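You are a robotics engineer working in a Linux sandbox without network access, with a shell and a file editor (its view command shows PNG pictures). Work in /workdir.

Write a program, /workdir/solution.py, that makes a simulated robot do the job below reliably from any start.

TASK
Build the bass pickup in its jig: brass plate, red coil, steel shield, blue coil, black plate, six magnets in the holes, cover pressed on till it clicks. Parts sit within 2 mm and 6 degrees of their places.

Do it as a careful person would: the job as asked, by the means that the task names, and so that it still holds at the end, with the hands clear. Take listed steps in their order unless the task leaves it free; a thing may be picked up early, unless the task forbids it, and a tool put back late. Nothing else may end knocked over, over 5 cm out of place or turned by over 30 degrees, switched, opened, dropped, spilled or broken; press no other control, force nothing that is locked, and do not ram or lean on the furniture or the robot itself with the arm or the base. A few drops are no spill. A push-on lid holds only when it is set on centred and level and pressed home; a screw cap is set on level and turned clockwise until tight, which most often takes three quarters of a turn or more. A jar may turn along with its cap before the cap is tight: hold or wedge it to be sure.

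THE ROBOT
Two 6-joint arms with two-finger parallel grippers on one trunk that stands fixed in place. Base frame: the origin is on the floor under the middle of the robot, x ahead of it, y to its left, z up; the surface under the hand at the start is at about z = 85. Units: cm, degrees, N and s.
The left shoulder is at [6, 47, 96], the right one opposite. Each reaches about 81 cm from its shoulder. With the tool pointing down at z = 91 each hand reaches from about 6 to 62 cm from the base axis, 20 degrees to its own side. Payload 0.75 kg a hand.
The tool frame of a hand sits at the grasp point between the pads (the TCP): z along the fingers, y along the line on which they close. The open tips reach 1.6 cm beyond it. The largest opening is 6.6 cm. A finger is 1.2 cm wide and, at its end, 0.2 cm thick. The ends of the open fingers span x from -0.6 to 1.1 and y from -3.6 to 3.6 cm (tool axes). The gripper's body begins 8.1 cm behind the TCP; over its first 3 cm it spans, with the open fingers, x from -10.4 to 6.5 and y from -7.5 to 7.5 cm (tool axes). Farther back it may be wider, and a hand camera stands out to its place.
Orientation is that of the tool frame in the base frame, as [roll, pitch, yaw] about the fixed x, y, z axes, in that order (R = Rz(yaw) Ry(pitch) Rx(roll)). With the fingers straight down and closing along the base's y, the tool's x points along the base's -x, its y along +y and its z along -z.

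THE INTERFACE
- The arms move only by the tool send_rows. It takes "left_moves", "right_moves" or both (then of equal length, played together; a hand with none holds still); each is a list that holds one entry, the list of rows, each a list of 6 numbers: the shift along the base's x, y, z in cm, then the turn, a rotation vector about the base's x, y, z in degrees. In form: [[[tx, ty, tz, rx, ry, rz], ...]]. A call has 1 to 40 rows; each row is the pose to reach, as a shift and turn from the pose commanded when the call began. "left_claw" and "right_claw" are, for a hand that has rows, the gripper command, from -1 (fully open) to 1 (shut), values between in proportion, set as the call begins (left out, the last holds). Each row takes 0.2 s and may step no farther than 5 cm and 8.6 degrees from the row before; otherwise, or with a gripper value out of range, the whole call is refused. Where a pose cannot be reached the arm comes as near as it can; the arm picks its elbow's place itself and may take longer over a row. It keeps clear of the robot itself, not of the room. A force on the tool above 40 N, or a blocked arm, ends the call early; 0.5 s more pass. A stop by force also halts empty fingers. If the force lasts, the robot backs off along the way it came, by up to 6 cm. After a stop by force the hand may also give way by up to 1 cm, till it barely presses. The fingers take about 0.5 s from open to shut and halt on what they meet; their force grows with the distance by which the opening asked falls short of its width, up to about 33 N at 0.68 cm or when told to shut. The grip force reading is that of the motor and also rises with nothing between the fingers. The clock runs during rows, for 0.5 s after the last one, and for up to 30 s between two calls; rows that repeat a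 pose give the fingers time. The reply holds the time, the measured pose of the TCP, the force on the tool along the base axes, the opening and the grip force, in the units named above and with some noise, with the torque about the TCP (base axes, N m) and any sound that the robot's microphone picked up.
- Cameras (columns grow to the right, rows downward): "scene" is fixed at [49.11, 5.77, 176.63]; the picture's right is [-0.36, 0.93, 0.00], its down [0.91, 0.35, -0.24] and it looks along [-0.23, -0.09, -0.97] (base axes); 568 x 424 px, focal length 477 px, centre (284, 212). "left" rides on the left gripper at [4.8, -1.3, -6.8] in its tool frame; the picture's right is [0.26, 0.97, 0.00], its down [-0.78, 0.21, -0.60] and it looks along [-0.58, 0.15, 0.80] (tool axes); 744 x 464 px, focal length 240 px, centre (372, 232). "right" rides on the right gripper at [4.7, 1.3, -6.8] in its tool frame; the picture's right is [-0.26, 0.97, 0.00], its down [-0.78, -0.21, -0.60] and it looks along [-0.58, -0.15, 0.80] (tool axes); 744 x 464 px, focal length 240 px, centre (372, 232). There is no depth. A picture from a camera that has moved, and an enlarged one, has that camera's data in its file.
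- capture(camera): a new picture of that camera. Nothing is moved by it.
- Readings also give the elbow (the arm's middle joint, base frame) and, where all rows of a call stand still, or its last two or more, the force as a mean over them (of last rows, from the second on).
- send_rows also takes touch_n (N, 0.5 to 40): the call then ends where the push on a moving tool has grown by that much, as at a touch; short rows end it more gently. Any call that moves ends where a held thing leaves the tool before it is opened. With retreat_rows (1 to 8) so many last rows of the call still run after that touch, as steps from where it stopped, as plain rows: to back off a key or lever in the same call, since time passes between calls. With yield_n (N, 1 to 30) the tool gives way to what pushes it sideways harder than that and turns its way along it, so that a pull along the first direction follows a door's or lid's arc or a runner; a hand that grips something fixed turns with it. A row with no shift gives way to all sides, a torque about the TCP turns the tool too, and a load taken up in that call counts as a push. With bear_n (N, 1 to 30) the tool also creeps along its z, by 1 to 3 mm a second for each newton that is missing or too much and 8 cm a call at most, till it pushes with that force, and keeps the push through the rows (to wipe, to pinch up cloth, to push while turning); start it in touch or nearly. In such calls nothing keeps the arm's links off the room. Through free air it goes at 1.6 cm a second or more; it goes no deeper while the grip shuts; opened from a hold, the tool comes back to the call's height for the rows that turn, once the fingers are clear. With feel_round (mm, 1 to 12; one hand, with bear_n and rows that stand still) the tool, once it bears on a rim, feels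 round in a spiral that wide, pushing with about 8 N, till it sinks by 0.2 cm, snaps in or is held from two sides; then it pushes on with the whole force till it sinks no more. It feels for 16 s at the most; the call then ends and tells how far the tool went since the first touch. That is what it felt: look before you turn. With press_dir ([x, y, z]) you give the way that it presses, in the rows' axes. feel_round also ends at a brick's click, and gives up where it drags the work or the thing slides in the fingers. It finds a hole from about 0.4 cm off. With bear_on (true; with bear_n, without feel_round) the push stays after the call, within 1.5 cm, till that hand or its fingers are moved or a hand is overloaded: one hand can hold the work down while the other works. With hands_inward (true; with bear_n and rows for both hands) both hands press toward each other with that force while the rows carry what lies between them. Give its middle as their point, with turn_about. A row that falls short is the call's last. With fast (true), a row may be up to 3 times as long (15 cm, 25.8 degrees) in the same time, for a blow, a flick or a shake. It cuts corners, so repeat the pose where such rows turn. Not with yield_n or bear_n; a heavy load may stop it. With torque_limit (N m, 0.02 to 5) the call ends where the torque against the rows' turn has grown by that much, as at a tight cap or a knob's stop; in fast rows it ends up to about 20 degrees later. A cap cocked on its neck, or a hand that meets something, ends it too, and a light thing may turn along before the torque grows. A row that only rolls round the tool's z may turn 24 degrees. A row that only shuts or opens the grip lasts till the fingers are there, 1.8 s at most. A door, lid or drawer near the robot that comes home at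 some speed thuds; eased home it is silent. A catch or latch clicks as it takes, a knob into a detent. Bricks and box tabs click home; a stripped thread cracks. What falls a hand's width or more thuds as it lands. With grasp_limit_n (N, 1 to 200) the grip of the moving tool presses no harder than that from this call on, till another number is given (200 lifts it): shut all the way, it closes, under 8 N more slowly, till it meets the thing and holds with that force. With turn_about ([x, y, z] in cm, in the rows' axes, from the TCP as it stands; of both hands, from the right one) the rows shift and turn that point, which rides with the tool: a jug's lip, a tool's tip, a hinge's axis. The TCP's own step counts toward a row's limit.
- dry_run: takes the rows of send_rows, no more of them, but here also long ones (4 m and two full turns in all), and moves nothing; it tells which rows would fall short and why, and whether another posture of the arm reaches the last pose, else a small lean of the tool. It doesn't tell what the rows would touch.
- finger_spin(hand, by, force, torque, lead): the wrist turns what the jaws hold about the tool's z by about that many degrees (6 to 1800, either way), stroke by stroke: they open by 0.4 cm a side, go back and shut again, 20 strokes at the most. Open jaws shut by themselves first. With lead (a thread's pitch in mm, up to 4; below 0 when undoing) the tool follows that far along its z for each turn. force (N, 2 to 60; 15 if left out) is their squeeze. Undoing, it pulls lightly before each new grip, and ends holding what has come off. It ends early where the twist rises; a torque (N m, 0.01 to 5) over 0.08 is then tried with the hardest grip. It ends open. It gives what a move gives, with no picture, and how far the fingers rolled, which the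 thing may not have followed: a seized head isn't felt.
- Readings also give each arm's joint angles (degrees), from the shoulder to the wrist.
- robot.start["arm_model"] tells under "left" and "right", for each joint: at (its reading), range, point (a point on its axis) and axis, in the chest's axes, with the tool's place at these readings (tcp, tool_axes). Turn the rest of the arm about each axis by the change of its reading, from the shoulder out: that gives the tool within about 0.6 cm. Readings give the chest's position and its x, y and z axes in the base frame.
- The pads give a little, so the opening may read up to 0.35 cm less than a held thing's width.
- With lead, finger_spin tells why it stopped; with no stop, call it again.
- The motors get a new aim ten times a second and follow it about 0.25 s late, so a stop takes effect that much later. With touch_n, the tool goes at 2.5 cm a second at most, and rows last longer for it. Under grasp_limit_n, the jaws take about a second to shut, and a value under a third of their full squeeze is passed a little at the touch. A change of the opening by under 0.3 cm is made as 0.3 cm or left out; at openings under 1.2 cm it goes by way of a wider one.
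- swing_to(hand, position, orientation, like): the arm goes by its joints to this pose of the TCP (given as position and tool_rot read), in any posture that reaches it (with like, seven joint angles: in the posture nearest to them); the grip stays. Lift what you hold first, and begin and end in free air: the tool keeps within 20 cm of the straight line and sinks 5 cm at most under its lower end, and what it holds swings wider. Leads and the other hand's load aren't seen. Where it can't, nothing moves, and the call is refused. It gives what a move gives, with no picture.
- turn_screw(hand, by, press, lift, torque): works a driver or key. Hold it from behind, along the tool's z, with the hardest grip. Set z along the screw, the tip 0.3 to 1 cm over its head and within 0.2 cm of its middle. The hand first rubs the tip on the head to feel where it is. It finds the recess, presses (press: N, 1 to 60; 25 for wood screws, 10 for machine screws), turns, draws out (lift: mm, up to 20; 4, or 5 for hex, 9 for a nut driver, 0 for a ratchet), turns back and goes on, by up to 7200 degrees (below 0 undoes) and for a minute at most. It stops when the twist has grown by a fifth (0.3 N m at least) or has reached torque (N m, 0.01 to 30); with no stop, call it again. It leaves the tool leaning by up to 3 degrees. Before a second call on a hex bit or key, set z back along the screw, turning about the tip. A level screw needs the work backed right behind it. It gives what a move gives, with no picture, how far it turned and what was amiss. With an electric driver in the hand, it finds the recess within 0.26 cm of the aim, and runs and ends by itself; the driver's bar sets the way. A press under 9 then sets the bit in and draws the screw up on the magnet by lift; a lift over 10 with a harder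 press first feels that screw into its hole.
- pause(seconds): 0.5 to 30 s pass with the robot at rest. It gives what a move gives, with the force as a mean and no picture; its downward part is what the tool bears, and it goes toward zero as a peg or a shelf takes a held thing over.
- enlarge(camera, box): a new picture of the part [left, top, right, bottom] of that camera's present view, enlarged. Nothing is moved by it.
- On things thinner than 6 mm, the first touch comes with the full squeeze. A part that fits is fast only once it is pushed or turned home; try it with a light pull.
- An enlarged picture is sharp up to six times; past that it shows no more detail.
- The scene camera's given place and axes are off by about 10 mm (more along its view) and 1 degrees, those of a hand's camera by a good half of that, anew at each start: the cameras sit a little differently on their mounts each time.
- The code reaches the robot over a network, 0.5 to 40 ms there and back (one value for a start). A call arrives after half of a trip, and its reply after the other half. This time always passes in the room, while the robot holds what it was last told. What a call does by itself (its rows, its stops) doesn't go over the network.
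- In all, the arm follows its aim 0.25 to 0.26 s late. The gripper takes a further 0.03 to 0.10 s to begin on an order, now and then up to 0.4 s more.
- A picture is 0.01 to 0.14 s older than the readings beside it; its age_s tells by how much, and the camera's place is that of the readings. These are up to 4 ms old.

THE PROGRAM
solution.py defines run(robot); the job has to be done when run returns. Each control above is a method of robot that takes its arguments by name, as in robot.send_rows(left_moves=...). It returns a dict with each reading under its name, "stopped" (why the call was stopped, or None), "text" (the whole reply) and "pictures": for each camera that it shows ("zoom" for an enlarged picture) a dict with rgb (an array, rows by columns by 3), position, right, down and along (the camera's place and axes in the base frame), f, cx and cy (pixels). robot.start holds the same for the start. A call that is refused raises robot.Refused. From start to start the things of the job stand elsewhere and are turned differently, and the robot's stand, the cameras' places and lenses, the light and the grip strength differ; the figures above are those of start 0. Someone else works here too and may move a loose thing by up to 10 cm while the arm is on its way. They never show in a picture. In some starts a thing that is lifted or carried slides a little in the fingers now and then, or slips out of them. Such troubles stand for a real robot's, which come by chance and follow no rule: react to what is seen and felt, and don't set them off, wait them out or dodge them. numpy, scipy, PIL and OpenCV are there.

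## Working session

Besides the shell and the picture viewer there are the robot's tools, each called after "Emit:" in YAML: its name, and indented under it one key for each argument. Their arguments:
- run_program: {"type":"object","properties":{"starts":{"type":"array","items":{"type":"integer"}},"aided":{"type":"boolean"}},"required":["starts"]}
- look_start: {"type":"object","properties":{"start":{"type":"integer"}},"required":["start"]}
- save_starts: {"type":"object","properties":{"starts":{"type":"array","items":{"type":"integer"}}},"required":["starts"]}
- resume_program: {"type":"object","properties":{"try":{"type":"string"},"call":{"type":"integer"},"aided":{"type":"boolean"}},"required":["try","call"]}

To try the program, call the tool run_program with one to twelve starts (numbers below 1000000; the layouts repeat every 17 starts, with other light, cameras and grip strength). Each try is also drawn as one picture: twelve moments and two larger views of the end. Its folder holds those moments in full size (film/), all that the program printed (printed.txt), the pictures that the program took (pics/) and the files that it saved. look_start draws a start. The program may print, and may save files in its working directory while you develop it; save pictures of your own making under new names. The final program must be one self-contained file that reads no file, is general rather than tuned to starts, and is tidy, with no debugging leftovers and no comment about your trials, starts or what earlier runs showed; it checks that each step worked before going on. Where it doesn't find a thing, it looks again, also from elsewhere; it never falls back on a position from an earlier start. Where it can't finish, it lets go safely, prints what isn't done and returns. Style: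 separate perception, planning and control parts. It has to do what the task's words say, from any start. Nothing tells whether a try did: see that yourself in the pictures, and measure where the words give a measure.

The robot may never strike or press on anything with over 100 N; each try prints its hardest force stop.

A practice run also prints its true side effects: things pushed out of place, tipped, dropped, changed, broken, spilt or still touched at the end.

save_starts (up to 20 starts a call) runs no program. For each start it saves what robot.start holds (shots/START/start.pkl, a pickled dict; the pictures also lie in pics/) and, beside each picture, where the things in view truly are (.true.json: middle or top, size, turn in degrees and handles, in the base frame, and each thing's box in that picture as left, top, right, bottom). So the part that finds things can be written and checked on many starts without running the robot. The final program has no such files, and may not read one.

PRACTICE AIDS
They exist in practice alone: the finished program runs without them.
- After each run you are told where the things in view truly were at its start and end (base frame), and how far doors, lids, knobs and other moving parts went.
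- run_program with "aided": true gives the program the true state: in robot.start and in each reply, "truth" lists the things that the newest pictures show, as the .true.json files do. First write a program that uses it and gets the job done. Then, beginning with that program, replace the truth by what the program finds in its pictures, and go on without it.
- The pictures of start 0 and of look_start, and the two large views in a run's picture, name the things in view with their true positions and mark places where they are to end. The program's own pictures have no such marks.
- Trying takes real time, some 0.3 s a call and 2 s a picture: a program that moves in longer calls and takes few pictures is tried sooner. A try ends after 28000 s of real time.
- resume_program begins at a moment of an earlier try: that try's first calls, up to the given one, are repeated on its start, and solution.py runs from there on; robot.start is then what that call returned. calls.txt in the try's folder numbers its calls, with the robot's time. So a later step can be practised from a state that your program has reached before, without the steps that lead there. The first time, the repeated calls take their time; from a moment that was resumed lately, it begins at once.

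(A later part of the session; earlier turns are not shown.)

```bash
cd /workdir && cat src/g_arm.py src/h_hand.py
```

```text
# ======================================================================================
# Control, part 1: one arm with soft, sticking joints and readings that are somewhat off.
# ======================================================================================

JOINTS = [0, 1, 3, 4, 5, 6]
# How far a joint's aim has to lead it before it slides, toward lower and toward higher angles.
PLAY = np.array([[-0.15, -1.45, -0.33, -0.1, -0.13, -0.18], [0.15, 0.9, 0.33, 0.1, 0.13, 0.18]])
# The torques read at the shoulder and the elbow at the two ends of their play.
SLIDING_TORQUE = {1: (4.9, -1.9), 2: (2.3, -1.4)}
FULL_OPENING = 6.6


class Kinematics:
    def __init__(self, model, chest):
        self.zero = np.array(model['at'])[JOINTS]
        self.range = np.array(model['range'])[JOINTS]
        self.points = apply(chest, model['point'])[JOINTS]
        axes = np.array(model['axis'])[JOINTS] @ chest[:3, :3].T
        self.axes = axes / np.linalg.norm(axes, axis=1)[:, None]
        self.home = chest @ pose(model['tcp'], Rotation.from_matrix(np.array(model['tool_axes']).T).as_matrix())
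        self.shoulder = self.points[1]

    def forward(self, joints):
        """The tool's pose, and its shift and turn for one degree of each joint."""
        frame, axes, points = np.eye(4), [], []
        for axis, point, angle in zip(self.axes, self.points, joints - self.zero):
            axes.append(frame[:3, :3] @ axis)
            points.append(apply(frame, point))
            rotation = turn(axis * angle)
            frame = frame @ pose(point - rotation @ point, rotation)
        frame = frame @ self.home
        return frame, np.c_[np.radians(np.cross(axes, frame[:3, 3] - np.array(points))), axes].T

    def solve(self, goal, joints):
        """The joint angles near the given ones that bring the tool to the goal, or None."""
        joints = np.array(joints, float)
        for _ in range(60):
            frame, jacobian = self.forward(joints)
            error = difference(goal, frame)
            if norm(error) < 1e-3:
                return joints if np.all((joints > self.range[:, 0]) & (joints < self.range[:, 1])) else None
            step = np.linalg.solve(jacobian.T @ jacobian + 1e-6 * np.eye(6), jacobian.T @ error)
            joints += step / max(1, np.abs(step).max() / 15)
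        return None


class Calibration:
    """Kalman filter for how the true tool pose differs from the one that is read.

    Its state holds an offset for each joint, a fixed shift, and a shift and turn that hold only nearby.
    """

    NEARBY = np.array([0.12, 0.12, 0.1, 0.5, 0.5, 0.4])
    UNKNOWN = np.r_[1.5, 0.6, 0.8, 3.0, 3.0, 3.0, 2.2, 2.2, 0.6, NEARBY]

    def __init__(self, kinematics):
        self.kinematics = kinematics
        self.state = np.zeros(15)
        self.covariance = spread(self.UNKNOWN)

    def tool(self, joints):
        frame, jacobian = self.kinematics.forward(joints + self.state[:6])
        return moved(frame, self.state[9:] + np.r_[self.state[6:9], 0, 0, 0]), jacobian

    def joints(self, tool, near):
        goal = moved(tool, -self.state[9:] - np.r_[self.state[6:9], 0, 0, 0])
        joints = self.kinematics.solve(goal, near + self.state[:6])
        return None if joints is None else joints - self.state[:6]

    def travelled(self, joint_change):
        keep = np.r_[np.ones(9), np.full(6, np.exp(-norm(joint_change) / 60))]
        self.state *= keep
        self.covariance = self.covariance * np.outer(keep, keep)
        self.covariance[9:, 9:] += spread(self.NEARBY) * (1 - keep[-1] ** 2)

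    def unsettle(self):
        self.covariance[9:, 9:] += spread(2 * self.NEARBY)

    def distrust(self):
        self.covariance += spread(self.UNKNOWN / 2)

    def camera(self, joints, mount):
        """The pose expected of a camera on the tool, its covariance, and its change with the state."""
        tool, jacobian = self.tool(joints)
        camera = tool @ mount
        lever = np.eye(6)
        lever[:3, 3:] = np.radians(np.cross(np.eye(3), camera[:3, 3] - tool[:3, 3])).T
        slopes = lever @ np.c_[jacobian, np.eye(6)[:, :3], np.eye(6)]
        return camera, slopes @ self.covariance @ slopes.T + spread(np.repeat([0.01, 0.05], 3)), slopes

    def learn(self, joints, mount, result):
        camera, covariance, slopes = self.camera(joints, mount)
        gain = self.covariance @ slopes.T @ np.linalg.inv(covariance)
        for _ in range(2):
            self.state += gain @ difference(result.camera, camera)
            camera = self.tool(joints)[0] @ mount
        self.covariance -= gain @ (covariance - result.covariance) @ gain.T


class Arm:
    """Moves the true tool, making up for the play of the joints."""

    def __init__(self, robot, side):
        self.robot, self.side = robot, side
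        chest = pose(robot.start['chest position'], np.array(robot.start['chest axes']).T)
        self.kinematics = Kinematics(robot.start['arm_model'][side], chest)
        self.calibration = Calibration(self.kinematics)
        self.read(robot.start)
        self.lead = np.zeros(6)  # where each joint's aim lies within its play
        self.strain = 0.0        # how much of the latest descent failed to come about

    @property
    def aim(self):
        return self.joints + self.lead

    @property
    def tool(self):
        return self.calibration.tool(self.joints)[0]

    @property
    def shoulder(self):
        return self.kinematics.shoulder + self.calibration.state[6:9]

    @property
    def blocked(self):
        return self.strain > 0.5

    def reading(self, name):
        return self.reply[f'{self.side}_{name}']

    def read(self, reply):
        """Take in a reply, fitting the joint angles to the tool pose, which is read more finely than they are."""
        self.reply = reply
        self.opening = self.reading('opening')
        joints = np.array(self.reading('joint angles'))[JOINTS]
        rotation = Rotation.from_euler('xyz', self.reading('tool_rot'), degrees=True).as_matrix()
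        frame, jacobian = self.kinematics.forward(joints)
        weights = np.repeat([8.0, 1.0], 3)
        weighted = weights[:, None] * jacobian
        error = weights * difference(pose(self.reading('position'), rotation), frame)
        self.joints = joints + np.linalg.solve(weighted.T @ weighted + 0.3 * np.eye(6), weighted.T @ error)

    def feel_lead(self):
        """Where the motors' torques plainly tell of another lead than the one reckoned, believe them."""
        frame, jacobian = self.kinematics.forward(self.joints)
        force = np.array(self.reading('force'))
        moment = self.reading('torque') + np.cross(frame[:3, :3] @ WRIST / 100, force)
        torques = jacobian.T @ np.r_[np.degrees(force) / 100, moment]
        for joint, ends in SLIDING_TORQUE.items():
            felt = np.interp(-torques[joint], -np.array(ends), PLAY[:, joint])
            if abs(felt - self.lead[joint]) > 0.2 + 0.12 * np.ptp(PLAY[:, joint]):
                self.lead[joint] = felt

    def send(self, aims, opening=None, **options):
        """Run through the aims, given as joint angles."""
        before, pushed, origin = self.joints, aims[-1] - self.aim, self.kinematics.forward(self.aim)[0]
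        rows = [difference(self.kinematics.forward(aim)[0], origin).tolist() for aim in aims]
        options[f'{self.side}_moves'] = [rows]
        if opening is not None:
            options[f'{self.side}_claw'] = float(np.clip(1 - 2 * opening / FULL_OPENING, -1, 1))
        try:
            self.read(self.robot.send_rows(**options))
        except self.robot.Refused as refusal:
            raise Trouble(f'a move was refused: {refusal}') from refusal
        slid = self.joints - before
        self.calibration.travelled(slid)
        self.lead = np.clip(self.lead + pushed - slid * ((np.abs(slid) < 0.1) | (slid * pushed < 0)), *PLAY)
        self.feel_lead()
        self.strain = 0.0
        if self.reply['stopped'] and 'bear_n' not in options:
            raise Trouble(f"the {self.side} hand was stopped: {self.reply['stopped']}")

    def nudge(self, steps, **options):
        """Shift and turn the commanded pose by each of the steps, whatever the arm makes of it."""
        commanded = self.kinematics.forward(self.aim)[0]
        self.send([self.solve(moved(commanded, step), self.aim) for step in steps], **options)

    def solve(self, goal, near):
        joints = self.kinematics.solve(goal, near)
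        if joints is None:
            raise Trouble(f'the {self.side} hand cannot get there')
        return joints

    def grip(self, opening, rows=3, **options):
        self.send([self.aim] * rows, opening, **options)

    def drawn_in(self, frame):
        """The tool pose, brought nearer to the shoulder if it would strain the arm more than it is now."""
        inward = self.shoulder - apply(frame, WRIST)
        limit = max(STRAINED, norm(self.shoulder - apply(self.tool, WRIST)))
        return moved(frame, max(0.0, 1 - limit / norm(inward)) * inward * [1, 1, 0])

    def path(self, goals, pace):
        """Joint angles along straight lines through the goals."""
        path, start = [self.joints], self.tool
        for goal in goals:
            change = difference(goal, start)
            count = int(np.ceil(max(norm(change[:3]) / pace, norm(change[3:]) / 6.5, 1e-6)))
            for share in np.arange(1, count + 1) / count:
                joints = self.calibration.joints(self.drawn_in(moved(start, change * share)), path[-1])
                if joints is None:
                    raise Trouble(f'the {self.side} hand cannot get there')
                path.append(joints)
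            start = goal
        return path

    def move(self, *goals, opening=None, pace=3.0):
        """Go through the goals, arriving within a millimetre or two once the arm's sag there is known."""
        path, aims, lead = self.path(goals, pace), [], self.lead
        for here, there in zip(path, path[1:]):
            change = there - here
            wanted = np.where(np.abs(change) > 0.04, np.where(change > 0, PLAY[1], PLAY[0]), lead)
            if abs(wanted[1] - lead[1]) > 0.5:
                aims.append(here + np.r_[lead[0], wanted[1], lead[2:]])
            lead = wanted
            aims.append(there + lead)
        aims.append(aims[-1])
        for first in range(0, len(aims), 40):
            self.send(aims[first:first + 40], opening)
        self.lead = lead
        self.feel_lead()

    def slide(self, point, goal, pace=0.5):
        """Bring a point of the tool to the goal by shifts alone, which the arm follows more finely than turns."""
        joints, aim, lead, aims = self.joints, self.aim, self.lead, []
        start = apply(self.tool, point)
        count = int(np.ceil(norm(goal - start) / pace + 1e-6))
        for share in np.arange(1, count + 1) / count:
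            tool, jacobian = self.calibration.tool(joints)
            response = jacobian[:3] + np.radians(np.cross(jacobian[3:].T, tool[:3, :3] @ point)).T
            wanted = start + share * (goal - start) - apply(tool, point)
            commanded, jacobian = self.kinematics.forward(aim)
            per_shift = np.linalg.inv(jacobian)[:, :3]
            shift = wanted.copy()
            for _ in range(80):
                strained = lead + per_shift @ shift
                shift += 0.4 * (wanted - response @ (strained - np.clip(strained, *PLAY)))
            after = self.solve(moved(commanded, shift), aim)
            strained = lead + after - aim
            aim, lead = after, np.clip(strained, *PLAY)
            joints = joints + strained - lead
            aims.append(aim)
        strain, drop = self.strain, start[2] - goal[2]
        self.send(aims + [aim])
        sunk = start[2] - apply(self.tool, point)[2]
        if drop > -0.5 and (sunk < 0.6 * drop or drop < 0.1):
            self.strain = max(0.0, strain + drop - sunk)


# ======================================================================================
# Control, part 2: a hand that takes things and sets them down, guided by its camera.
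# ======================================================================================


class Hand:
    def __init__(self, robot, side, stock):
        self.arm = Arm(robot, side)
        self.eye = Eye(robot, self.arm)
        self.stock = stock
        self.outward = 1 if side == 'left' else -1
        self.origin = None  # the poses of the held thing and of the tool as it was taken

    @property
    def holding(self):
        held = self.eye.held
        return held is not None and abs(self.arm.opening - held.shape.size[1] + 0.1) < 0.35

    def parking(self, out=42):
        return pointing_down([27, self.outward * out, BENCH + 21])

    def look(self, *focus):
        if self.eye.held and not self.holding:
            raise Trouble(f'the {self.eye.held.name} slipped out')
        sensible = self.eye.look(self.stock.things, focus)
        if sensible:
            self.stock.weed(focus)
        return sensible

    def calibrate(self):
        """Go aside, noting on the way how the camera sees the fingers."""
        views = [self.eye.view]
        for outs, enough in (((24, 33, 42), 0.85), ((20, 30, 42), 0.7)):
            for out in outs:
                self.arm.move(self.parking(out))
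                views.append(self.eye.capture())
            if self.eye.find_mount(views, enough):
                return
        raise Trouble(f'the {self.arm.side} camera does not show its fingers')

    def travel(self, goal, opening=None):
        """Go up, across and down; a wide turn leads through the heading away from the shoulder."""
        start = self.arm.tool
        below = self.eye.held.frame[:3, 3] if self.eye.held else TIP
        over = [raised(frame, max(0.0, CRUISE - apply(frame, below)[2])) for frame in (start, goal)]
        change = difference(over[1], over[0])
        if norm(change[3:]) > 120:
            yaw = outward_yaw(spun(start, 180), self.arm.shoulder, True)
            over.insert(1, moved(over[0], np.r_[change[:3] / 2, 0, 0, yaw]))
        self.arm.move(*over, goal, opening=opening)

    def rise(self, height):
        self.arm.slide(TIP, apply(self.arm.drawn_in(raised(self.arm.tool, height)), TIP), pace=0.75)

    def settle(self, local, goal, leeway, depth_leeway, turn_leeway=np.inf, tries=4):
        """Steer a frame that rides on the tool to the goal, by the readings."""
        arm = self.arm
        arm.strain = 0.0
        for _ in range(tries):
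            error = difference(goal, arm.tool @ local)
            askew = skew(error) > turn_leeway
            if arm.blocked or norm(error[:2]) < leeway and abs(error[2]) < depth_leeway and not askew:
                return
            target = raised(goal, -error[2]) if 0 < error[2] < depth_leeway else goal
            if askew:
                arm.move(target @ inverse(local), pace=1.0)
            else:
                arm.slide(local[:3, 3], target[:3, 3])

    def sink(self, local, goal, stride=0.4):
        """Lower a frame that rides on the tool to the goal in short steps, unless it is blocked."""
        arm, point = self.arm, local[:3, 3]
        arm.strain = 0.0
        for _ in range(16):
            error = goal[:3, 3] - apply(arm.tool, point)
            if arm.blocked or error[2] > -0.04:
                return
            arm.slide(point, apply(arm.tool, point) + np.r_[0.5 * error[:2], max(error[2], -stride) - 0.02])

    def confirm(self, thing):
        """Make sure that the thing is where it is thought to be."""
        sensible = self.look(thing)
        if thing.support < 0.75:
            rests = () if thing.name == 'magnet' else rests_of(thing.name)
            others = [flat_pose([*thing.frame[:2, 3], rest], yaw_of(thing.frame)) for rest in rests
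                      if abs(rest - thing.frame[2, 3]) > 0.2]
            self.eye.look_closer(thing, [thing.frame] + others, self.stock.things)
        if not thing.shown or not (sensible or self.look(thing)) or miscoloured(self.eye.view, self.eye.camera, thing):
            raise Missing(thing)

    def straddle(self, thing, local):
        """Lower the open fingers to both sides of a thing, without leaning on what may be in their way."""
        for height, stride in ((0.45, 0.8), (0.0, 0.2), (0.0, 0.15)):
            if difference(thing.frame, self.arm.tool @ local)[2] > 0.12:
                self.settle(local, lifted(thing.frame, 0.15), 0.25, 0.15, tries=3)
            self.sink(local, lifted(thing.frame, height), stride)
            if difference(thing.frame, self.arm.tool @ local)[2] < -height - 0.35:
                raise Trouble(f'the fingers do not get down beside the {thing.name}')

    def take(self, thing, grip):
        arm, local = self.arm, inverse(grip.hold)
        thing.frame = spun(thing.frame, grip.take_yaw)
        clear = max(0.4, thing.shape.blocks[0][1][2] - apply(grip.hold, TIP)[2])
        self.travel(raised(thing.frame @ grip.hold, clear + 5.0), opening=FULL_OPENING)
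        self.confirm(thing)
        thing.tried.append(apply(thing.frame @ grip.hold, TIP))
        arm.move(lifted(thing.frame, clear + 1.8) @ grip.hold, opening=thing.shape.size[1] + grip.room)
        for _ in range(3):
            believed = thing.frame
            self.settle(local, lifted(believed, clear + 0.7), 0.25, 0.4, 1.0)
            self.confirm(thing)
            change = difference(thing.frame, believed)
            if norm(change[:3]) < 0.6 and skew(change) < 2.5:
                break
        self.settle(local, lifted(thing.frame, clear), min(0.15, grip.room / 8), 0.3, tries=2)
        self.straddle(thing, local)
        arm.grip(0, rows=4)
        self.eye.held = Thing(thing.name, inverse(arm.tool) @ thing.frame, GRASPED)
        if not self.holding:
            self.eye.held = None
            arm.grip(thing.shape.size[1] + grip.room)
            raise Trouble(f'the fingers missed the {thing.name}')
        self.origin = thing.frame, arm.tool
        self.stock.remove(thing)
        self.stock.stir()
        self.rise(3.0)

    def sight(self, seat_of, handling, side):
        """Bring the held thing over its seat; a long one would hide that, so look from beside it first."""
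        held = self.eye.held
        if held.name != 'magnet':
            self.travel(plan_sighting(seat_of(), handling, side) @ inverse(held.frame))
            self.look()
        self.travel(raised(seat_of(), handling.entry + 3.0) @ inverse(held.frame))

    def wiggle(self, seat):
        """Rub the held thing to and fro over its seat, so that it drops in."""
        sways = [(0.55, 0, 0), (-0.55, 0, 0), (0, 0.45, 0), (0, -0.45, 0), (0, 0, 1.5), (0, 0, -1.5),
                 (0.3, 0.3, 0), (-0.3, -0.3, 0), (0, 0, 0)]
        self.arm.nudge([np.r_[seat[:3, :2] @ (x, y), 0, 0, yaw] for x, y, yaw in sways for _ in range(2)])

    def line_up(self, seat_of, handling):
        """Hold the thing square just above where it enters, even if it turns in the fingers meanwhile."""
        held = self.eye.held
        for _ in range(3):
            self.settle(held.frame, raised(seat_of(), handling.entry + 1.0), 0.25, 0.4, 0.35)
            self.settle(held.frame, raised(seat_of(), handling.entry + 0.45), 0.15, 0.25, tries=2)
            if not self.look() or self.stock.jig_astray:
                raise Lost('the jig is not seen where it should be')
            if not held.shown:
                raise Trouble(f'the {held.name} cannot be made out in the fingers')
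            if skew(difference(seat_of(), self.eye.held_frame)) < (1.2 if held.name == 'magnet' else 0.8):
                return

    def back_off(self, seat):
        """Lift the held thing out again, levelled first so that it cannot jam on a pin and lift the rest."""
        held, frame = self.eye.held, self.eye.held_frame
        slope = np.ptp(end_heights(frame, held.shape, seat))
        if slope > 0.25:
            self.arm.move(raised(pose(frame[:3, 3], seat[:3, :3]), slope / 2) @ inverse(held.frame), pace=1.0)
        self.rise(1.8)

    def enter(self, seat_of, handling, offset):
        """Line the held thing up and lower it a little way in; gives how high its ends still are."""
        held = self.eye.held
        self.line_up(seat_of, handling)
        seat = seat_of() @ pose(offset)
        self.settle(held.frame, raised(seat, handling.entry + 0.15), handling.leeway, 0.09, tries=7)
        begun = raised(seat, max(release_height(held, handling), handling.entry - 0.6))
        self.sink(held.frame, begun, stride=0.3)
        self.look()
        if held.name == 'brass plate' and end_heights(self.eye.held_frame, held.shape, begun).max() > 0.2:
            self.wiggle(seat)
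            self.sink(held.frame, begun)
            self.look()
        return end_heights(self.eye.held_frame, held.shape, begun)

    def insert(self, seat_of, handling):
        """Bring the held thing down into its seat, trying a little to the side where it catches."""
        held = self.eye.held
        for attempt, offset in enumerate(ENTRY_OFFSETS):
            if attempt % 2 == 0:
                self.sight(seat_of, handling, (-1) ** (attempt // 2))
            self.look()
            if self.enter(seat_of, handling, offset).max() < 0.25:
                lowest = raised(seat_of(), release_height(held, handling))
                self.sink(held.frame, lowest)
                if difference(self.eye.held_frame, lowest)[2] < 0.2:
                    return
            self.back_off(seat_of())
        raise Lost(f'the {held.name} does not go into its place')

    def release(self):
        """Open the fingers a little; gives the thing, where it was let go."""
        thing = Thing(self.eye.held.name, self.eye.held_frame, RELEASED)
        self.eye.held = None
        self.stock.add(thing)
        self.arm.grip(thing.shape.size[1] + 0.7)
        return thing

    def put_back(self):
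        """Set the held thing down where it was taken from."""
        held = self.eye.held
        self.travel(raised(self.origin[1], 5.0))
        self.look()
        goal = plan_return(*self.origin, held, self.arm.shoulder)
        self.settle(held.frame, raised(goal, 1.2), 0.05, 0.2, 1.0, tries=7)
        self.sink(held.frame, raised(goal, 0.05))
        self.release()

    def set_down(self):
        """Lower the held thing onto whatever is below it."""
        below = pose([*self.eye.held_frame[:2, 3], BENCH])
        self.sink(self.eye.held.frame, below, stride=0.7)
        self.release()

    def withdraw(self):
        self.rise(2.5)
        self.arm.move(raised(self.arm.tool, 2.0), opening=FULL_OPENING)

    def clear(self, anywhere=False):
        """Get the hand empty and up from the work."""
        if self.holding and anywhere:
            self.set_down()
        elif self.holding:
            self.put_back()
        elif self.eye.held:
            self.stock.last_known[self.eye.held.name] = self.eye.held_frame
        self.eye.held = None
        if self.arm.opening < FULL_OPENING - 0.5:
            self.withdraw()

    def press(self, spot, opening, forces, drag=(0, 0, 0)):
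        """Press down at a tool pose, ever harder, then drag; tells whether something was heard to snap home."""
        self.travel(raised(spot, 3.0), opening=opening)
        self.look()
        self.settle(np.eye(4), raised(spot, 0.7), 0.1, 0.25, 1.5)
        snapped = False
        for force in forces:
            if not snapped:
                self.arm.nudge([np.zeros(3)] * 10, bear_n=force, press_dir=[0, 0, -1])
                snapped = any(sound in self.arm.reply['text'] for sound in ('snap', 'click'))
        if norm(drag):
            self.arm.nudge(np.linspace(np.zeros(3), drag, 35), bear_n=forces[-1], press_dir=[0, 0, -1])
        self.arm.move(raised(self.arm.tool, 5.0))
        return snapped
```

```bash
cd /workdir && cat src/d_scene.py src/e_eye.py
```

```text
# ======================================================================================
# Perception, part 2: finding a thing anywhere on the bench, by its outline and colour.
# ======================================================================================

PLAN_CORNER, PLAN_SIZE, PLAN_SCALE = np.array([14.0, -52.0]), np.array([58, 100]), 4
# The ranges of warmth (red over blue) and rosiness (red and blue over green) of each top, in the order of search.
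TINTS = {
    'jig': ((0.08, 0.6), (-0.2, 0.1)),
    'cover': ((-0.03, 0.3), (-0.25, 0.03)),
    'blue coil': ((-1.0, -0.2), (-0.15, 0.25)),
    'red coil': ((0.15, 1.0), (0.11, 1.0)),
    'brass plate': ((0.06, 1.0), (-1.0, -0.02)),
    'black plate': ((-0.15, 0.25), (-0.11, 0.09)),
    'steel shield': ((-0.15, 0.25), (-0.11, 0.09)),
    'magnet rack': ((0.1, 0.6), (-0.15, 0.15)),
}
FURNISHINGS = ('jig', 'magnet rack')
GREYS = ('black plate', 'steel shield')  # alike but for their brightness
LOOKALIKES = (*GREYS, 'red coil', 'blue coil')


def plan_of(view, camera, height):
    """The edges in the level plane at that height, as if seen from straight above."""
    cells = np.mgrid[:PLAN_SIZE[0] * PLAN_SCALE, :PLAN_SIZE[1] * PLAN_SCALE].T
    pixels = view.project(np.dstack([PLAN_CORNER + cells / PLAN_SCALE, np.full(cells.shape[:2], height)]), camera)
    shown = cv2.erode(view.shows(pixels).astype(np.uint8), np.ones((3, 3), np.uint8))
    return edge_field(edge_contrast(view.sample(view.rgb, pixels)) * shown[..., None], 0.6)


def candidates(view, camera, shape, foot, count=12):
    """The level poses at which the shape's top edges match best, each with its score."""
    edges = shape.edges[(shape.edges[:, [5, 11]] == 0).all(axis=1) & (np.abs(shape.edges[:, 10] - 1) < 0.5)]
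    lengthwise = np.abs(edges[:, 3]) > 0.9999
    weights = np.where(lengthwise, 0.4 / lengthwise.sum(), 0.6 / np.sum(~lengthwise))[:, None]
    half = int(np.hypot(edges[:, 0], edges[:, 1]).max() * PLAN_SCALE) + 2
    plan = np.pad(plan_of(view, camera, foot + np.median(edges[:, 2])), ((half, half), (half, half), (0, 0)))
    yaws, scores = np.arange(0, 180, 110 // max(half, 25)), []
    for yaw in yaws:
        rotation = turn([0, 0, yaw])[:2, :2]
        cells = np.round(edges[:, :2] @ rotation.T * PLAN_SCALE).astype(int) + half
        template = np.zeros((2 * half + 1, 2 * half + 1, 2), np.float32)
        np.add.at(template, (cells[:, 1], cells[:, 0]), weights * doubled(edges[:, 6:8] @ rotation.T))
        scores.append(cv2.matchTemplate(plan, template, cv2.TM_CCORR))
    best, turned, found = np.max(scores, axis=0), np.argmax(scores, axis=0), []
    for _ in range(count):
        _, score, _, (column, row) = cv2.minMaxLoc(best)
        place = PLAN_CORNER + np.array([column, row]) / PLAN_SCALE
        found.append((score, flat_pose([*place, foot], yaws[turned[row, column]])))
        cv2.circle(best, (column, row), int(2.5 * PLAN_SCALE), -1, -1)
    return found


def colours_along(view, camera, thing, across):
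    """Warmth, rosiness and brightness along two lines, that far to each side of the thing's middle."""
    length, height = thing.shape.size[0], thing.shape.blocks[0][1][2]
    points = [[x, side * across, height] for x in np.linspace(-0.4, 0.4, 16) * length for side in (-1, 1)]
    pixels = view.project(apply(thing.frame, points), camera)
    red, green, blue = view.sample(view.rgb, pixels[None])[0, view.shows(pixels)].astype(float).T
    light = np.max([red, green, blue], axis=0)
    return (red - blue) / (light + 40), (red - 2 * green + blue) / (light + 40), light


def paleness(view, camera, frame, height):
    """How much bluer light comes from a magnet-sized spot over the frame than from around it."""
    circle = np.array([turn([0, 0, angle])[0] for angle in range(0, 360, 30)])
    blues = []
    for radius in (0.2, 0.95):
        pixels = view.project(apply(frame, radius * circle + [0, 0, height]), camera)
        blues.append(view.sample(view.rgb, pixels[None])[0, view.shows(pixels), 2] + 10.0)
    return np.median(blues[0]) / np.median(blues[1]) if min(map(len, blues)) >= 6 else 1.0


def socket_shows(view, camera, socket):
    """Whether there is a magnet's pale top or a dark hole."""
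    return paleness(view, camera, socket, MAGNET_LENGTH) > 1.2 or paleness(view, camera, socket, 0.9) < 0.65


def likeness(view, camera, thing):
    """How far the colours on a thing and around it are as they should be, from 0 to 1."""
    warmth, rosiness, _ = colours_along(view, camera, thing, 0.97)
    if len(warmth) < 8:
        return 0.0
    (coldest, warmest), (greenest, rosiest) = TINTS[thing.name]
    share = np.mean((coldest < warmth) & (warmth < warmest) & (greenest < rosiness) & (rosiness < rosiest))
    if thing.name == 'jig':
        around = colours_along(view, camera, thing, thing.shape.size[1] / 2 + 0.8)[0]
        share *= 0.3 + 0.7 * np.mean(np.r_[around < np.median(warmth) - 0.1, 1])
    if thing.name == 'magnet rack':
        share *= np.mean([socket_shows(view, camera, thing.frame @ pose(socket)) for socket in SOCKETS])
    return share


def miscoloured(view, camera, thing):
    """Whether the colours on a thing are rather those of something else with a similar outline."""
    if thing.name == 'magnet':
        return paleness(view, camera, thing.frame, MAGNET_LENGTH) < 0.85
    rival = max(likeness(view, camera, Thing(name, thing.frame, shape=thing.shape)) for name in LOOKALIKES)
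    return rival > likeness(view, camera, thing) + (0.3 if thing.name in LOOKALIKES else 0.6)


def convincing(view, camera, thing):
    """Whether the edges and the colours in a close view bear out a thing that was fitted to it."""
    support, alike = (0.75, 0.45) if thing.name in FURNISHINGS else (0.6, 0.3)  # plain outlines are easily mistaken
    return thing.seen > 100 and thing.support > support and likeness(view, camera, thing) > alike


def brightness(sights, thing):
    """How bright a thing's top is beside the whole picture, over the views that show it."""
    shares = [colours_along(view, camera, thing, 0.97)[2] / view.rgb.mean() for view, camera in sights]
    return np.median(np.concatenate(shares))


def covers(thing, point, margin=0.0):
    """Whether the point lies over or under the thing."""
    return bool(np.all(np.abs(apply(inverse(thing.frame), point)[:2]) < thing.shape.size[:2] / 2 + margin))


def side_by_side(thing, other):
    relative = inverse(other.frame) @ thing.frame
    return abs(relative[0, 3]) < 2.5 and abs(relative[1, 3]) < 34 and abs(wrap(yaw_of(relative), 180)) < 10


def rests_of(name):
    """The heights at which a thing may lie, the likeliest first."""
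    return (BENCH,) if name in FURNISHINGS else (BENCH + RAIL_TOP, BENCH)


def search(view, camera, name, foot, taken):
    """What looks most like the named thing, lying level at that height and on nothing taken."""
    best, least = None, 0.2
    for score, frame in candidates(view, camera, SHAPES[name], foot):
        thing = Thing(name, frame, (0.3, 0.3, 0, 0, 0, 2))
        if any(side_by_side(thing, other) for other in taken if not {name, other.name} & set(FURNISHINGS)):
            score *= 1.5  # parts most likely still lie in a row in their rack
        if score > least and not any(covers(other, frame[:3, 3], 1.0) for other in taken):
            thing = fit([view], camera, spread(np.zeros(6)), [thing], reaches=(2, 1.5)).things[0]
            score *= likeness(view, camera, thing)
            if score > least:
                best, least = thing, score
    return best


def count_holes(view, camera, thing, others):
    """A row of holes also matches whole holes farther along; gives the fit that the thing's ends bear out too."""
    if thing.name not in (*LOOKALIKES, 'cover') or thing.seen < 350:
        return thing
    shifted = [Thing(thing.name, thing.frame @ pose([count * PITCH, 0, 0]), RELEASED)
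               for count in (-3, -2, -1, 1, 2, 3)]
    best = max((fit([view], camera, spread(np.zeros(6)), [option], others).things[0] for option in shifted),
               key=lambda option: option.support * (option.seen > 0.5 * thing.seen))
    return best if best.support > max(0.72, thing.support + 0.07) else thing


def search_nearby(view, camera, name, frames, others):
    """The best fit of a thing near any of the frames; the first of them, and lying level, is the likeliest."""
    best = None
    for doubt in [ROUGH] + [ASTRAY] * (name not in FURNISHINGS):
        for frame in frames:
            found = count_holes(view, camera, place_thing(view, camera, Thing(name, frame, doubt), others), others)
            found.doubt = doubt
            if best is None or found.shown and found.support > best.support + 0.08 and found.frame[2, 3] > BENCH - 0.2:
                best = found
    return best


def search_closely(view, camera, name, known, feet):
    """The named thing, lying at about one of these heights, if a close view leaves no doubt of it."""
    guesses = [search(view, camera, name, foot, known) for foot in feet]
    best = search_nearby(view, camera, name, [guess.frame for guess in guesses if guess], known)
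    return best if best and convincing(view, camera, best) and (best.doubt is ROUGH or best.support > 0.7) else None


def search_fallen(view, camera, name, place, others):
    """The fits of a part that may lean on anything near the place, each with its merit."""
    frames = []
    for foot in (BENCH + 0.4, BENCH + 1.6):
        near = [(score * likeness(view, camera, Thing(name, frame)), frame)
                for score, frame in candidates(view, camera, SHAPES[name], foot, 40)
                if norm(frame[:2, 3] - place[:2, 3]) < 10]
        frames += [frame for score, frame in sorted(near, key=itemgetter(0))[-2:] if score > 0.2]
    finds = [place_thing(view, camera, Thing(name, frame, FALLEN), others) for frame in [place] + frames]
    return [(find.support ** 3 * find.seen ** 0.5 * likeness(view, camera, find), find) for find in finds
            if find.shown and -0.2 < find.frame[2, 3] - BENCH < 4
            and all(norm(find.frame[:2, 3] - other.frame[:2, 3]) > 1.5 for other in others)]


# ======================================================================================
# Perception, part 3: a hand's camera, which tells where the hand is and what it holds.
# ======================================================================================

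# Doubts of a held thing's pose, in the tool's axes.
HELD = np.array([0.02, 0.02, 0.02, 0.2, 0.2, 0.1])
GRASPED = np.array([0.15, 0.08, 0.1, 1.5, 2.0, 1.0])
SLID = np.array([0.5, 0.1, 0.4, 2.5, 6.0, 1.5])
# The doubt of a camera that was placed by things on a rack, in the base's axes.
DRAGGED = np.array([0.15, 0.15, 0.03, 0.1, 0.1, 0.2])


def block_corners(thing):
    return [apply(thing.frame, np.array(np.meshgrid(*np.array(block).T)).reshape(3, -1).T * [1.01, 1.05, 1])
            for block in thing.shape.blocks]


class Eye:
    def __init__(self, robot, arm):
        self.robot, self.arm = robot, arm
        self.view = View(robot.start['pictures'][arm.side])
        self.mount = inverse(arm.tool) @ self.view.camera
        self.held = None  # a thing whose pose is given in the tool frame

    @property
    def camera(self):
        return self.arm.tool @ self.mount

    @property
    def held_frame(self):
        return self.arm.tool @ self.held.frame

    def capture(self):
        self.view = View(self.robot.capture(camera=self.arm.side)['pictures'][self.arm.side])
        return self.view

    def find_mount(self, views, enough):
        """Work out from the fingers in the views how the camera truly sits on the hand."""
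        fingers = [Thing('fingers', np.eye(4), shape=finger_shape(self.arm.opening))]
        orders = [views[first:] + views[:first] for first in range(len(views))]
        best = max((place_camera(order, self.mount, spread(np.repeat([shift, 0.5], 3)), fingers)
                    for order in orders for shift in (0.5, 0.9)), key=lambda result: result.support)
        if best.support > enough:
            self.mount = best.camera
        return best.support > enough

    def follow_held(self, things):
        held, to_tool = self.held, inverse(self.arm.tool)
        blockers = [Thing(thing.name, to_tool @ thing.frame) for thing in things if thing.name == 'black plate']
        best = place_thing(self.view, self.mount, held, blockers)
        for doubt in (GRASPED, SLID):
            if best.support < 0.85:
                slid = place_thing(self.view, self.mount, Thing(held.name, held.frame, doubt), blockers)
                best = slid if slid.support > best.support + 0.06 else best
        if best.support < 0.85:
            best = count_holes(self.view, self.mount, best, blockers)
        held.seen, held.support = best.seen, best.support
        if best.support > 0.45:
            held.frame, held.doubt = best.frame, np.maximum(best.doubt, HELD)
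        for corners in block_corners(held):
            self.view.blank(corners, self.mount)

    def find_camera(self, things):
        """Fit the camera to the things as a whole, searching wider if they do not bear it out."""
        calibration, joints = self.arm.calibration, self.arm.joints
        result = place_camera([self.view], *calibration.camera(joints, self.mount)[:2], things)
        if result.support < 0.7:
            calibration.unsettle()
            wider = place_camera([self.view], *calibration.camera(joints, self.mount)[:2], things)
            result = wider if wider.support > result.support + 0.05 else result
        return result

    def anchor(self, result, things):
        """The loose things may all have been dragged along; the jig and what is built in it then tell better."""
        work = Fit(result.camera, result.covariance, [found for found in result.things if not found.loose])
        if work.seen < 150 or self.held and any(covers(found, self.held_frame[:3, 3]) for found in work.things):
            return
        loose = [found for found in result.things if found.loose]
        anchored = place_camera([self.view], result.camera, spread(DRAGGED), work.things, loose)
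        if anchored.support > work.support + 0.03 and norm(difference(anchored.camera, result.camera)[:3]) > 0.06:
            self.arm.calibration.unsettle()
            for thing, found in zip(things, result.things):
                if thing.loose:
                    thing.doubt = np.maximum(thing.doubt, ROUGH / 3)
                    found.frame = anchored.camera @ inverse(result.camera) @ found.frame
            result.camera = anchored.camera

    def look(self, things, focus=()):
        """Correct the hand's pose and those of the things from a new picture; tells whether it made sense."""
        view, calibration = self.capture(), self.arm.calibration
        for corners in finger_hulls(self.arm.opening):
            view.blank(corners, self.mount)
        if self.held:
            self.follow_held(things)
        for thing in things:
            thing.seen = thing.support = 0.0
        near = [thing for thing in things if norm(thing.frame[:2, 3] - self.camera[:2, 3]) < 30]
        if not near:
            return False
        result = self.find_camera(near)
        self.anchor(result, near)
        start = [result.camera] + [thing.frame for thing in result.things]
        for number, (thing, found) in enumerate(zip(near, result.things)):
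            others = [other for other in result.things if other is not found]
            if found.seen > 30 and thing in focus:
                again = place_thing(view, result.camera, thing, others)
                found = max(found, again, key=lambda option: option.support)
            if found.seen > 60 and found.support < 0.8 and thing.loose:
                again = place_thing(view, result.camera, Thing(thing.name, found.frame, ROUGH * 1.3), others)
                if again.support > max(0.6, found.support + 0.1) and again.seen > 0.7 * found.seen:
                    found, thing.frame, thing.doubt = again, again.frame, np.maximum(thing.doubt, ROUGH)
            if thing in focus or thing.loose and found.support < 0.8:
                again = count_holes(view, result.camera, found, others)
                if again is not found:
                    found, thing.frame, thing.doubt = again, again.frame, np.maximum(thing.doubt, RELEASED)
            start[number + 1] = found.frame
        camera, covariance, _ = calibration.camera(self.arm.joints, self.mount)
        result = fit([view], camera, covariance, near, reaches=(3, 2, 1.5), start=start)
        for thing, found in zip(near, result.things):
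            thing.seen, thing.support = found.seen, found.support
        if sum(thing.seen * thing.support for thing in near if thing.shown) < max(80, 0.3 * result.seen):
            return False
        calibration.learn(self.arm.joints, self.mount, result)
        for thing, found in zip(near, result.things):
            if thing.shown:
                thing.take_over(found)
        return True

    def look_closer(self, thing, guesses, others):
        """Search the last picture for a thing that may lie anyhow near one of the guesses."""
        others = [other for other in others if other is not thing]
        found = search_nearby(self.view, self.camera, thing.name, guesses, others)
        if found.shown and found.support > thing.support + 0.1:
            thing.doubt = found.doubt
            thing.take_over(found)
```

```bash
cd /workdir && cat src/a_geo.py src/b_shapes.py && cat dev/t44.py && cat dev/x_slip3.py
```

```text
"""Builds a bass pickup in its jig: five layers, six magnets and the cover.

Everything is found by fitting modelled edges to pictures. The same fits tell where each hand truly is and how
it holds a part, so every part is lined up by sight, lowered by feel, and inspected before the next is fetched.
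"""

import copy
from dataclasses import dataclass, replace
from operator import itemgetter

import cv2
import numpy as np
from scipy.linalg import block_diag
from scipy.spatial.transform import Rotation


class Trouble(Exception):
    """A step did not work out."""


class Lost(Trouble):
    """The pictures do not agree with what is believed of the bench."""


class Missing(Trouble):
    def __init__(self, thing):
        super().__init__(f'the {thing.name} is not where it was')
        self.thing = thing


# ======================================================================================
# Rigid-body helpers. Poses are 4x4 matrices; lengths are in cm and angles in degrees.
# ======================================================================================

def turn(vector):
    """Rotation matrix of a rotation vector."""
    return cv2.Rodrigues(np.radians(np.asarray(vector, float)))[0]


def turn_vector(matrix):
    return Rotation.from_matrix(matrix).as_rotvec(degrees=True)


def pose(position=(0, 0, 0), rotation=None):
    result = np.eye(4)
    result[:3, 3] = position
    if rotation is not None:
        result[:3, :3] = rotation
    return result


def flat_pose(position, yaw):
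    return pose(position, turn([0, 0, yaw]))


def inverse(frame):
    rotation = frame[:3, :3].T
    return pose(-rotation @ frame[:3, 3], rotation)


def apply(frame, points):
    return np.asarray(points, float) @ frame[:3, :3].T + frame[:3, 3]


def difference(goal, frame):
    """Shift and turn, in the outer axes, that take frame to goal."""
    return np.r_[goal[:3, 3] - frame[:3, 3], turn_vector(goal[:3, :3] @ frame[:3, :3].T)]


def moved(frame, step):
    """Frame shifted and turned about its own origin, in the outer axes."""
    rotation = turn(step[3:]) @ frame[:3, :3] if len(step) > 3 else frame[:3, :3]
    return pose(frame[:3, 3] + step[:3], rotation)


def raised(frame, height):
    return moved(frame, [0, 0, height])


def lifted(frame, height):
    """Like raised, but along the frame's own z."""
    return frame @ pose([0, 0, height])


def yaw_of(frame):
    return np.degrees(np.arctan2(frame[1, 0], frame[0, 0]))


def wrap(angle, period=360.0):
    return (angle + period / 2) % period - period / 2


def norm(vector):
    return float(np.linalg.norm(vector))


# ======================================================================================
# What the things look like. A thing's frame sits in the middle of its underside, with x
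# along its length and z up.
# ======================================================================================

BENCH = 85.0
SAMPLE = 0.06                       # spacing of the points along a modelled edge
PITCH = 1.7                         # of the magnet holes
HOLES = (np.arange(6) - 2.5) * PITCH
PIN_X, PIN_RADIUS, PIN_TOP = 5.6, 0.2, 2.9
JIG_TOP, FENCE, RAIL_TOP = 1.4, 0.44, 1.3
MAGNET_RADIUS, MAGNET_LENGTH = 0.485, 2.8  # as it looks: its shine spreads a little over its edges
SOCKETS = [(x, y, 0.5) for y in (-1.9, 1.9) for x in (-4.0, 0.0, 4.0)]


class Shape:
    """The edges by which a thing is recognised and the blocks with which it hides others."""

    def __init__(self, length, width, height):
        self.size = np.array([length, width, height])
        self.edges = np.zeros((0, 13))  # point, tangent, wall's normal, wall's height, trust, at foot, rounding
        self.blocks = []                # lowest and highest corner

    def add(self, points, tangents, wall, trust, foot_trust, rounding=0.0):
        """Edges that run anticlockwise round a face, with a wall of that height below."""
        count = len(points)
        normals = np.cross(tangents, [0, 0, 1])
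        top = np.c_[points, tangents, normals, np.tile([wall, trust, 0, rounding], (count, 1))]
        foot = np.c_[points - [0, 0, wall], tangents, normals, np.tile([-wall, foot_trust, 1, 0], (count, 1))]
        self.edges = np.vstack([self.edges] + [top] * (trust > 0) + [foot] * (foot_trust > 0))

    def line(self, start, end, wall=0.0, trust=1.0, foot_trust=0.0, rounding=0.0):
        """With rounding, this is the axis of a rod, whose outline shows to the right of it."""
        start, end = np.array(start, float), np.array(end, float)
        count = max(1, round(norm(end - start) / SAMPLE))
        points = start + np.outer((np.arange(count) + 0.5) / count, end - start)
        self.add(points, np.tile((end - start) / norm(end - start), (count, 1)), wall, trust, foot_trust, rounding)

    def arc(self, centre, radius, first=0, last=360, wall=0.0, trust=1.0, foot_trust=0.0):
        count = max(1, round(radius * np.radians(abs(last - first)) / SAMPLE))
        angles = np.radians(first + (last - first) * (np.arange(count) + 0.5) / count)
        outward = np.c_[np.cos(angles), np.sin(angles), np.zeros(count)]
        tangents = np.sign(last - first) * np.cross([0, 0, 1], outward)
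        self.add(np.array(centre) + radius * outward, tangents, wall, trust, foot_trust)

    def hole(self, centre, radius, wall, trust=1.0):
        self.arc(centre, radius, 360, 0, wall, trust)

    def outline(self, centre, length, width, corner=0.0, wall=0.0, trust=1.0, foot_trust=0.0):
        inset = max(corner, 0.08)
        for quarter in range(4):
            frame = flat_pose(centre, 90 * quarter)
            out, along = (length / 2, width / 2) if quarter % 2 == 0 else (width / 2, length / 2)
            self.line(*apply(frame, [[out, inset - along, 0], [out, along - inset, 0]]), wall, trust, foot_trust)
            if corner:
                middle = apply(frame, [out - corner, along - corner, 0])
                self.arc(middle, corner, 90 * quarter, 90 * quarter + 90, wall, trust, foot_trust)

    def block(self, x, y, length, width, foot, top):
        self.blocks.append([[x - length / 2, y - width / 2, foot], [x + length / 2, y + width / 2, top]])

    def post(self, x, y, radius, foot, top):
        self.line((x, y, foot), (x, y, top), rounding=radius)
        self.line((x, y, top), (x, y, foot), rounding=radius)
        self.block(x, y, 1.7 * radius, 1.7 * radius, foot, top)


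def layer_shape(height, rim, foot_trust, stripes=False):
    """The rim is as much of its side as has the colour of its top."""
    shape = Shape(12.2, 2.7, height)
    shape.outline((0, 0, height), 12.19, 2.69, 0.53, rim, foot_trust=foot_trust)
    shape.block(0, 0, 12.2, 2.7, 0, height)
    for x in HOLES:
        shape.hole((x, 0, height), 0.492, height)
    for side in (-1, 1):
        shape.hole((side * PIN_X, 0, height), 0.215, height)
        if stripes:
            shape.outline((0, side * 0.97, height), 10.41, 0.58)
    return shape


def brass_shape():
    """Its rim mirrors the light, so the chamfered tips of its pins count for more."""
    shape = Shape(13.2, 3.4, 0.5)
    shape.outline((0, 0, 0.485), 13.19, 3.39, 0, 0.47, 0.6, foot_trust=0.6)
    shape.block(0, 0, 13.2, 3.4, 0, 0.5)
    for side in (-1, 1):
        shape.post(side * PIN_X, 0, PIN_RADIUS, 0.55, PIN_TOP - 0.15)
        shape.arc((side * PIN_X, 0, PIN_TOP - 0.1), PIN_RADIUS, wall=2.3, trust=4.0, foot_trust=1.5)
        shape.arc((side * PIN_X, 0, PIN_TOP), PIN_RADIUS / 2, trust=4.0)
    return shape


def cover_shape():
    shape = Shape(13.0, 3.4, 2.7)
    shape.outline((0, 0, 2.7), 13.03, 3.4, 0.32, 2.7, foot_trust=0.5)
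    shape.block(0, 0, 13.0, 3.4, 0, 2.7)
    for x in HOLES:
        shape.hole((x, 0, 2.7), 0.517, 0.15)
    return shape


def magnet_shape():
    shape = Shape(2 * MAGNET_RADIUS, 2 * MAGNET_RADIUS, MAGNET_LENGTH)
    shape.arc((0, 0, MAGNET_LENGTH - 0.08), MAGNET_RADIUS, wall=2.7)
    shape.arc((0, 0, MAGNET_LENGTH), MAGNET_RADIUS - 0.08, trust=0.5)
    shape.arc((0, 0, MAGNET_LENGTH - 0.08), MAGNET_RADIUS, wall=MAGNET_LENGTH - 0.16, trust=0, foot_trust=1.0)
    shape.post(0, 0, MAGNET_RADIUS, 0.1, MAGNET_LENGTH - 0.1)
    return shape


def jig_shape():
    shape = Shape(17.0, 6.4, JIG_TOP)
    shape.outline((0, 0, JIG_TOP - 0.02), 17.0, 6.38, 0.12, JIG_TOP - 0.15, foot_trust=0.2)
    shape.block(0, 0, 17.0, 6.4, 0, JIG_TOP)
    for end in (-1, 1):
        shape.arc((end * 7.82, 0, JIG_TOP + 0.04), 0.333)
        for side in (-1, 1):
            for x, y, length, width in ((6.845, 1.34, 0.37, 1.57), (6.06, 1.94, 1.19, 0.37)):
                shape.outline((end * x, side * y, JIG_TOP + FENCE - 0.02), length, width, 0, FENCE, 0.3)
                shape.block(end * x, side * y, length, width, JIG_TOP, JIG_TOP + FENCE - 0.02)
    return shape


def magnet_rack_shape():
    shape = Shape(11.6, 6.8, 1.4)
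    shape.outline((0, 0, 1.4), 11.6, 6.8, 0, 1.3)
    shape.block(0, 0, 11.6, 6.8, 0, 1.4)
    return shape


SHAPES = {
    'jig': jig_shape(),
    'magnet rack': magnet_rack_shape(),
    'brass plate': brass_shape(),
    'red coil': layer_shape(1.0, 0.08, 1.0, stripes=True),
    'steel shield': layer_shape(0.2, 0.2, 0.0),
    'blue coil': layer_shape(1.0, 0.08, 1.0, stripes=True),
    'black plate': layer_shape(0.2, 0.2, 1.0),
    'cover': cover_shape(),
    'magnet': magnet_shape(),
}


def finger_shape(opening):
    """The edges of both fingers that a hand camera sees against the bench, in the tool frame."""
    shape = Shape(0, 0, 0)
    for side in (-1, 1):
        place = np.array([[0.714, 0.018, 1.6], [-0.25, 0.018, 1.6], [-1.136, 0.263, -0.9],
                          [0.714, 0.233, 1.6], [1.238, 1.294, -0.9]]) + [0, opening / 2, 0]
        place[:, 1] *= side
        for start, end, first, last in ((0, 1, 0.1, 0.9), (1, 2, 0.05, 1.4), (3, 4, 0.05, 0.85)):
            shape.line(*(place[start] + share * (place[end] - place[start]) for share in (first, last)))
    return shape


def finger_hulls(opening):
    """For each finger, the corners of two solids that together enclose it, in the tool frame."""
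    sections = [(1.66, -0.33, 0.79, -0.04, 0.3), (-0.9, -1.24, 1.33, 0.17, 1.4),
                (-2.2, -1.72, 1.55, 0.28, 1.95), (-5.5, -3.0, 2.3, 0.3, 5.8)]
    return [np.array([[x, side * (opening / 2 + y), z] for z, *spans in sections[first:first + count]
                      for x in spans[:2] for y in spans[2:]])
            for side in (-1, 1) for first, count in ((0, 3), (2, 2))]
# offline: tilt of fallen parts from the first close view of each take
exec(open('dev/t40.py').read().rsplit('if __name__',1)[0])
import re
def lean_of(frame):return np.degrees(np.arccos(np.clip(frame[2,2],-1,1)))
for d in sys.argv[1:]:
    tr=open(d+'/trace.txt').read();last=None
    for m in re.finditer(r'== take (.*?) (left|right) tilt (\d+).*?\n  L(\d+) ',tr):
        L,v,cam=sight(d,int(m[4]));name=m[1]
        T=[t for t in L['truth'] if t['name']==name]
        if not T or not L['focus'] or T[0]['centre']==last:continue
        last=T[0]['centre'];tilt=min(T[0]['tilt'],180-T[0]['tilt'])
        if tilt<3:continue
        W=[Thing(x,f) for x,f in L['post']];t=W.pop(L['focus'][0]);f=L['things'][L['focus'][0]][1]
        a=search_nearby(v,cam,name,[t.frame],W);t0=time.time()
        b=place_thing(v,cam,Thing(name,a.frame,FALLEN),W);t1=time.time()
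        top=pose([0,0,t.shape.blocks[0][1][2]])
        cs=[place_thing(v,cam,Thing(name,a.frame@top@pose((0,0,0),turn([r,0,0]))@inverse(top),ASTRAY*[1,1,1,2,2,1]),W) for r in(-16,0,16)];t2=time.time()
        c=max(cs,key=lambda x:x.support)
        print(d[-3:],m[4],name[:5],'true',tilt,'| now %.0f %.2f | fallen %.0f %.2f %.1fs | rolls %.0f %.2f %.1fs'%(lean_of(a.frame),a.support,lean_of(b.frame),b.support,t1-t0,lean_of(c.frame),c.support,t2-t1),flush=True)

# ---- experiment: let long parts fall at a random point on the way to the jig; no magnets ----
import random
RNG=[None];DROPPED=set();NOSEAT=[False]
_sight=Hand.sight
def sight(self,seat_of,handling,side):
    h=self.eye.held
    if RNG[0] is None:RNG[0]=random.Random(int(1e4*abs(self.arm.joints.sum())))
    if h.name not in DROPPED:
        DROPPED.add(h.name)
        goal=plan_sighting(seat_of(),handling,side)@inverse(h.frame);start=self.arm.tool
        over=[raised(f,max(0,CRUISE-apply(f,h.frame[:3,3])[2])) for f in (start,goal)]
        share=RNG[0].uniform(.3,1.05)
        self.arm.move(over[0],moved(over[0],difference(over[1],over[0])*share));at=self.eye.held_frame[:3,3]
        self.arm.grip(h.shape.size[1]+1.0,rows=4);self.arm.grip(0,rows=4)
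        self.eye.capture();SUM.append('D%.1f'%share)
        say('DROP',h.name,share,at,[(t['centre'],t['foot_top_z'],t['yaw'],t['tilt']) for t in TRUTH[0] or [] if h.name.split()[0] in t['name']])
        if not self.holding:raise Trouble('dropped '+h.name)
    if NOSEAT[0]:
        self.origin=HOME[h.name];self.put_back();self.withdraw();raise StopIteration
    _sight(self,seat_of,handling,side)
Hand.sight=sight
HOME={}
_take=Hand.take
def take(self,thing,grip):
    say('  grip room',grip.room,'back %.1f'%-apply(grip.hold,TIP)[0],'hind %.2f'%hindrance(thing,grip,self.stock.besides(thing)),'lean %.0f'%lean_of(thing.frame),thing.frame[:3,3],[(t['centre'],t['yaw'],t['tilt']) for t in TRUTH[0] or [] if thing.name.split()[0] in t['name']])
    _take(self,thing,grip);HOME.setdefault(thing.name,self.origin)
Hand.take=take
_wrap(Job,'hunt');_wrap(Job,'drag_clear')
def _build(self):
    for hand in self.hands.values():hand.calibrate()
    for name in LAYERS[:4]:
        try:self.persist(self.install,name,0.0);SUM.append('+')
        except StopIteration:self.to_do.pop(0);SUM.append('+')
        except Trouble as t:
            say('FAILED',name);SUM.append('FAIL');NOSEAT[0]=True;self.to_do.pop(0);self.recover(None)
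            self.stock.last_known.pop(name,None);TINTS_DONE.add(name)
TINTS_DONE=set()
_un=Stock.unproven.fget
Stock.unproven=property(lambda self:[n for n in _un(self) if n not in TINTS_DONE])
Job.build=_build
ATTEMPTS=6
_pr=print
def print(*a):say('##',*a)
```

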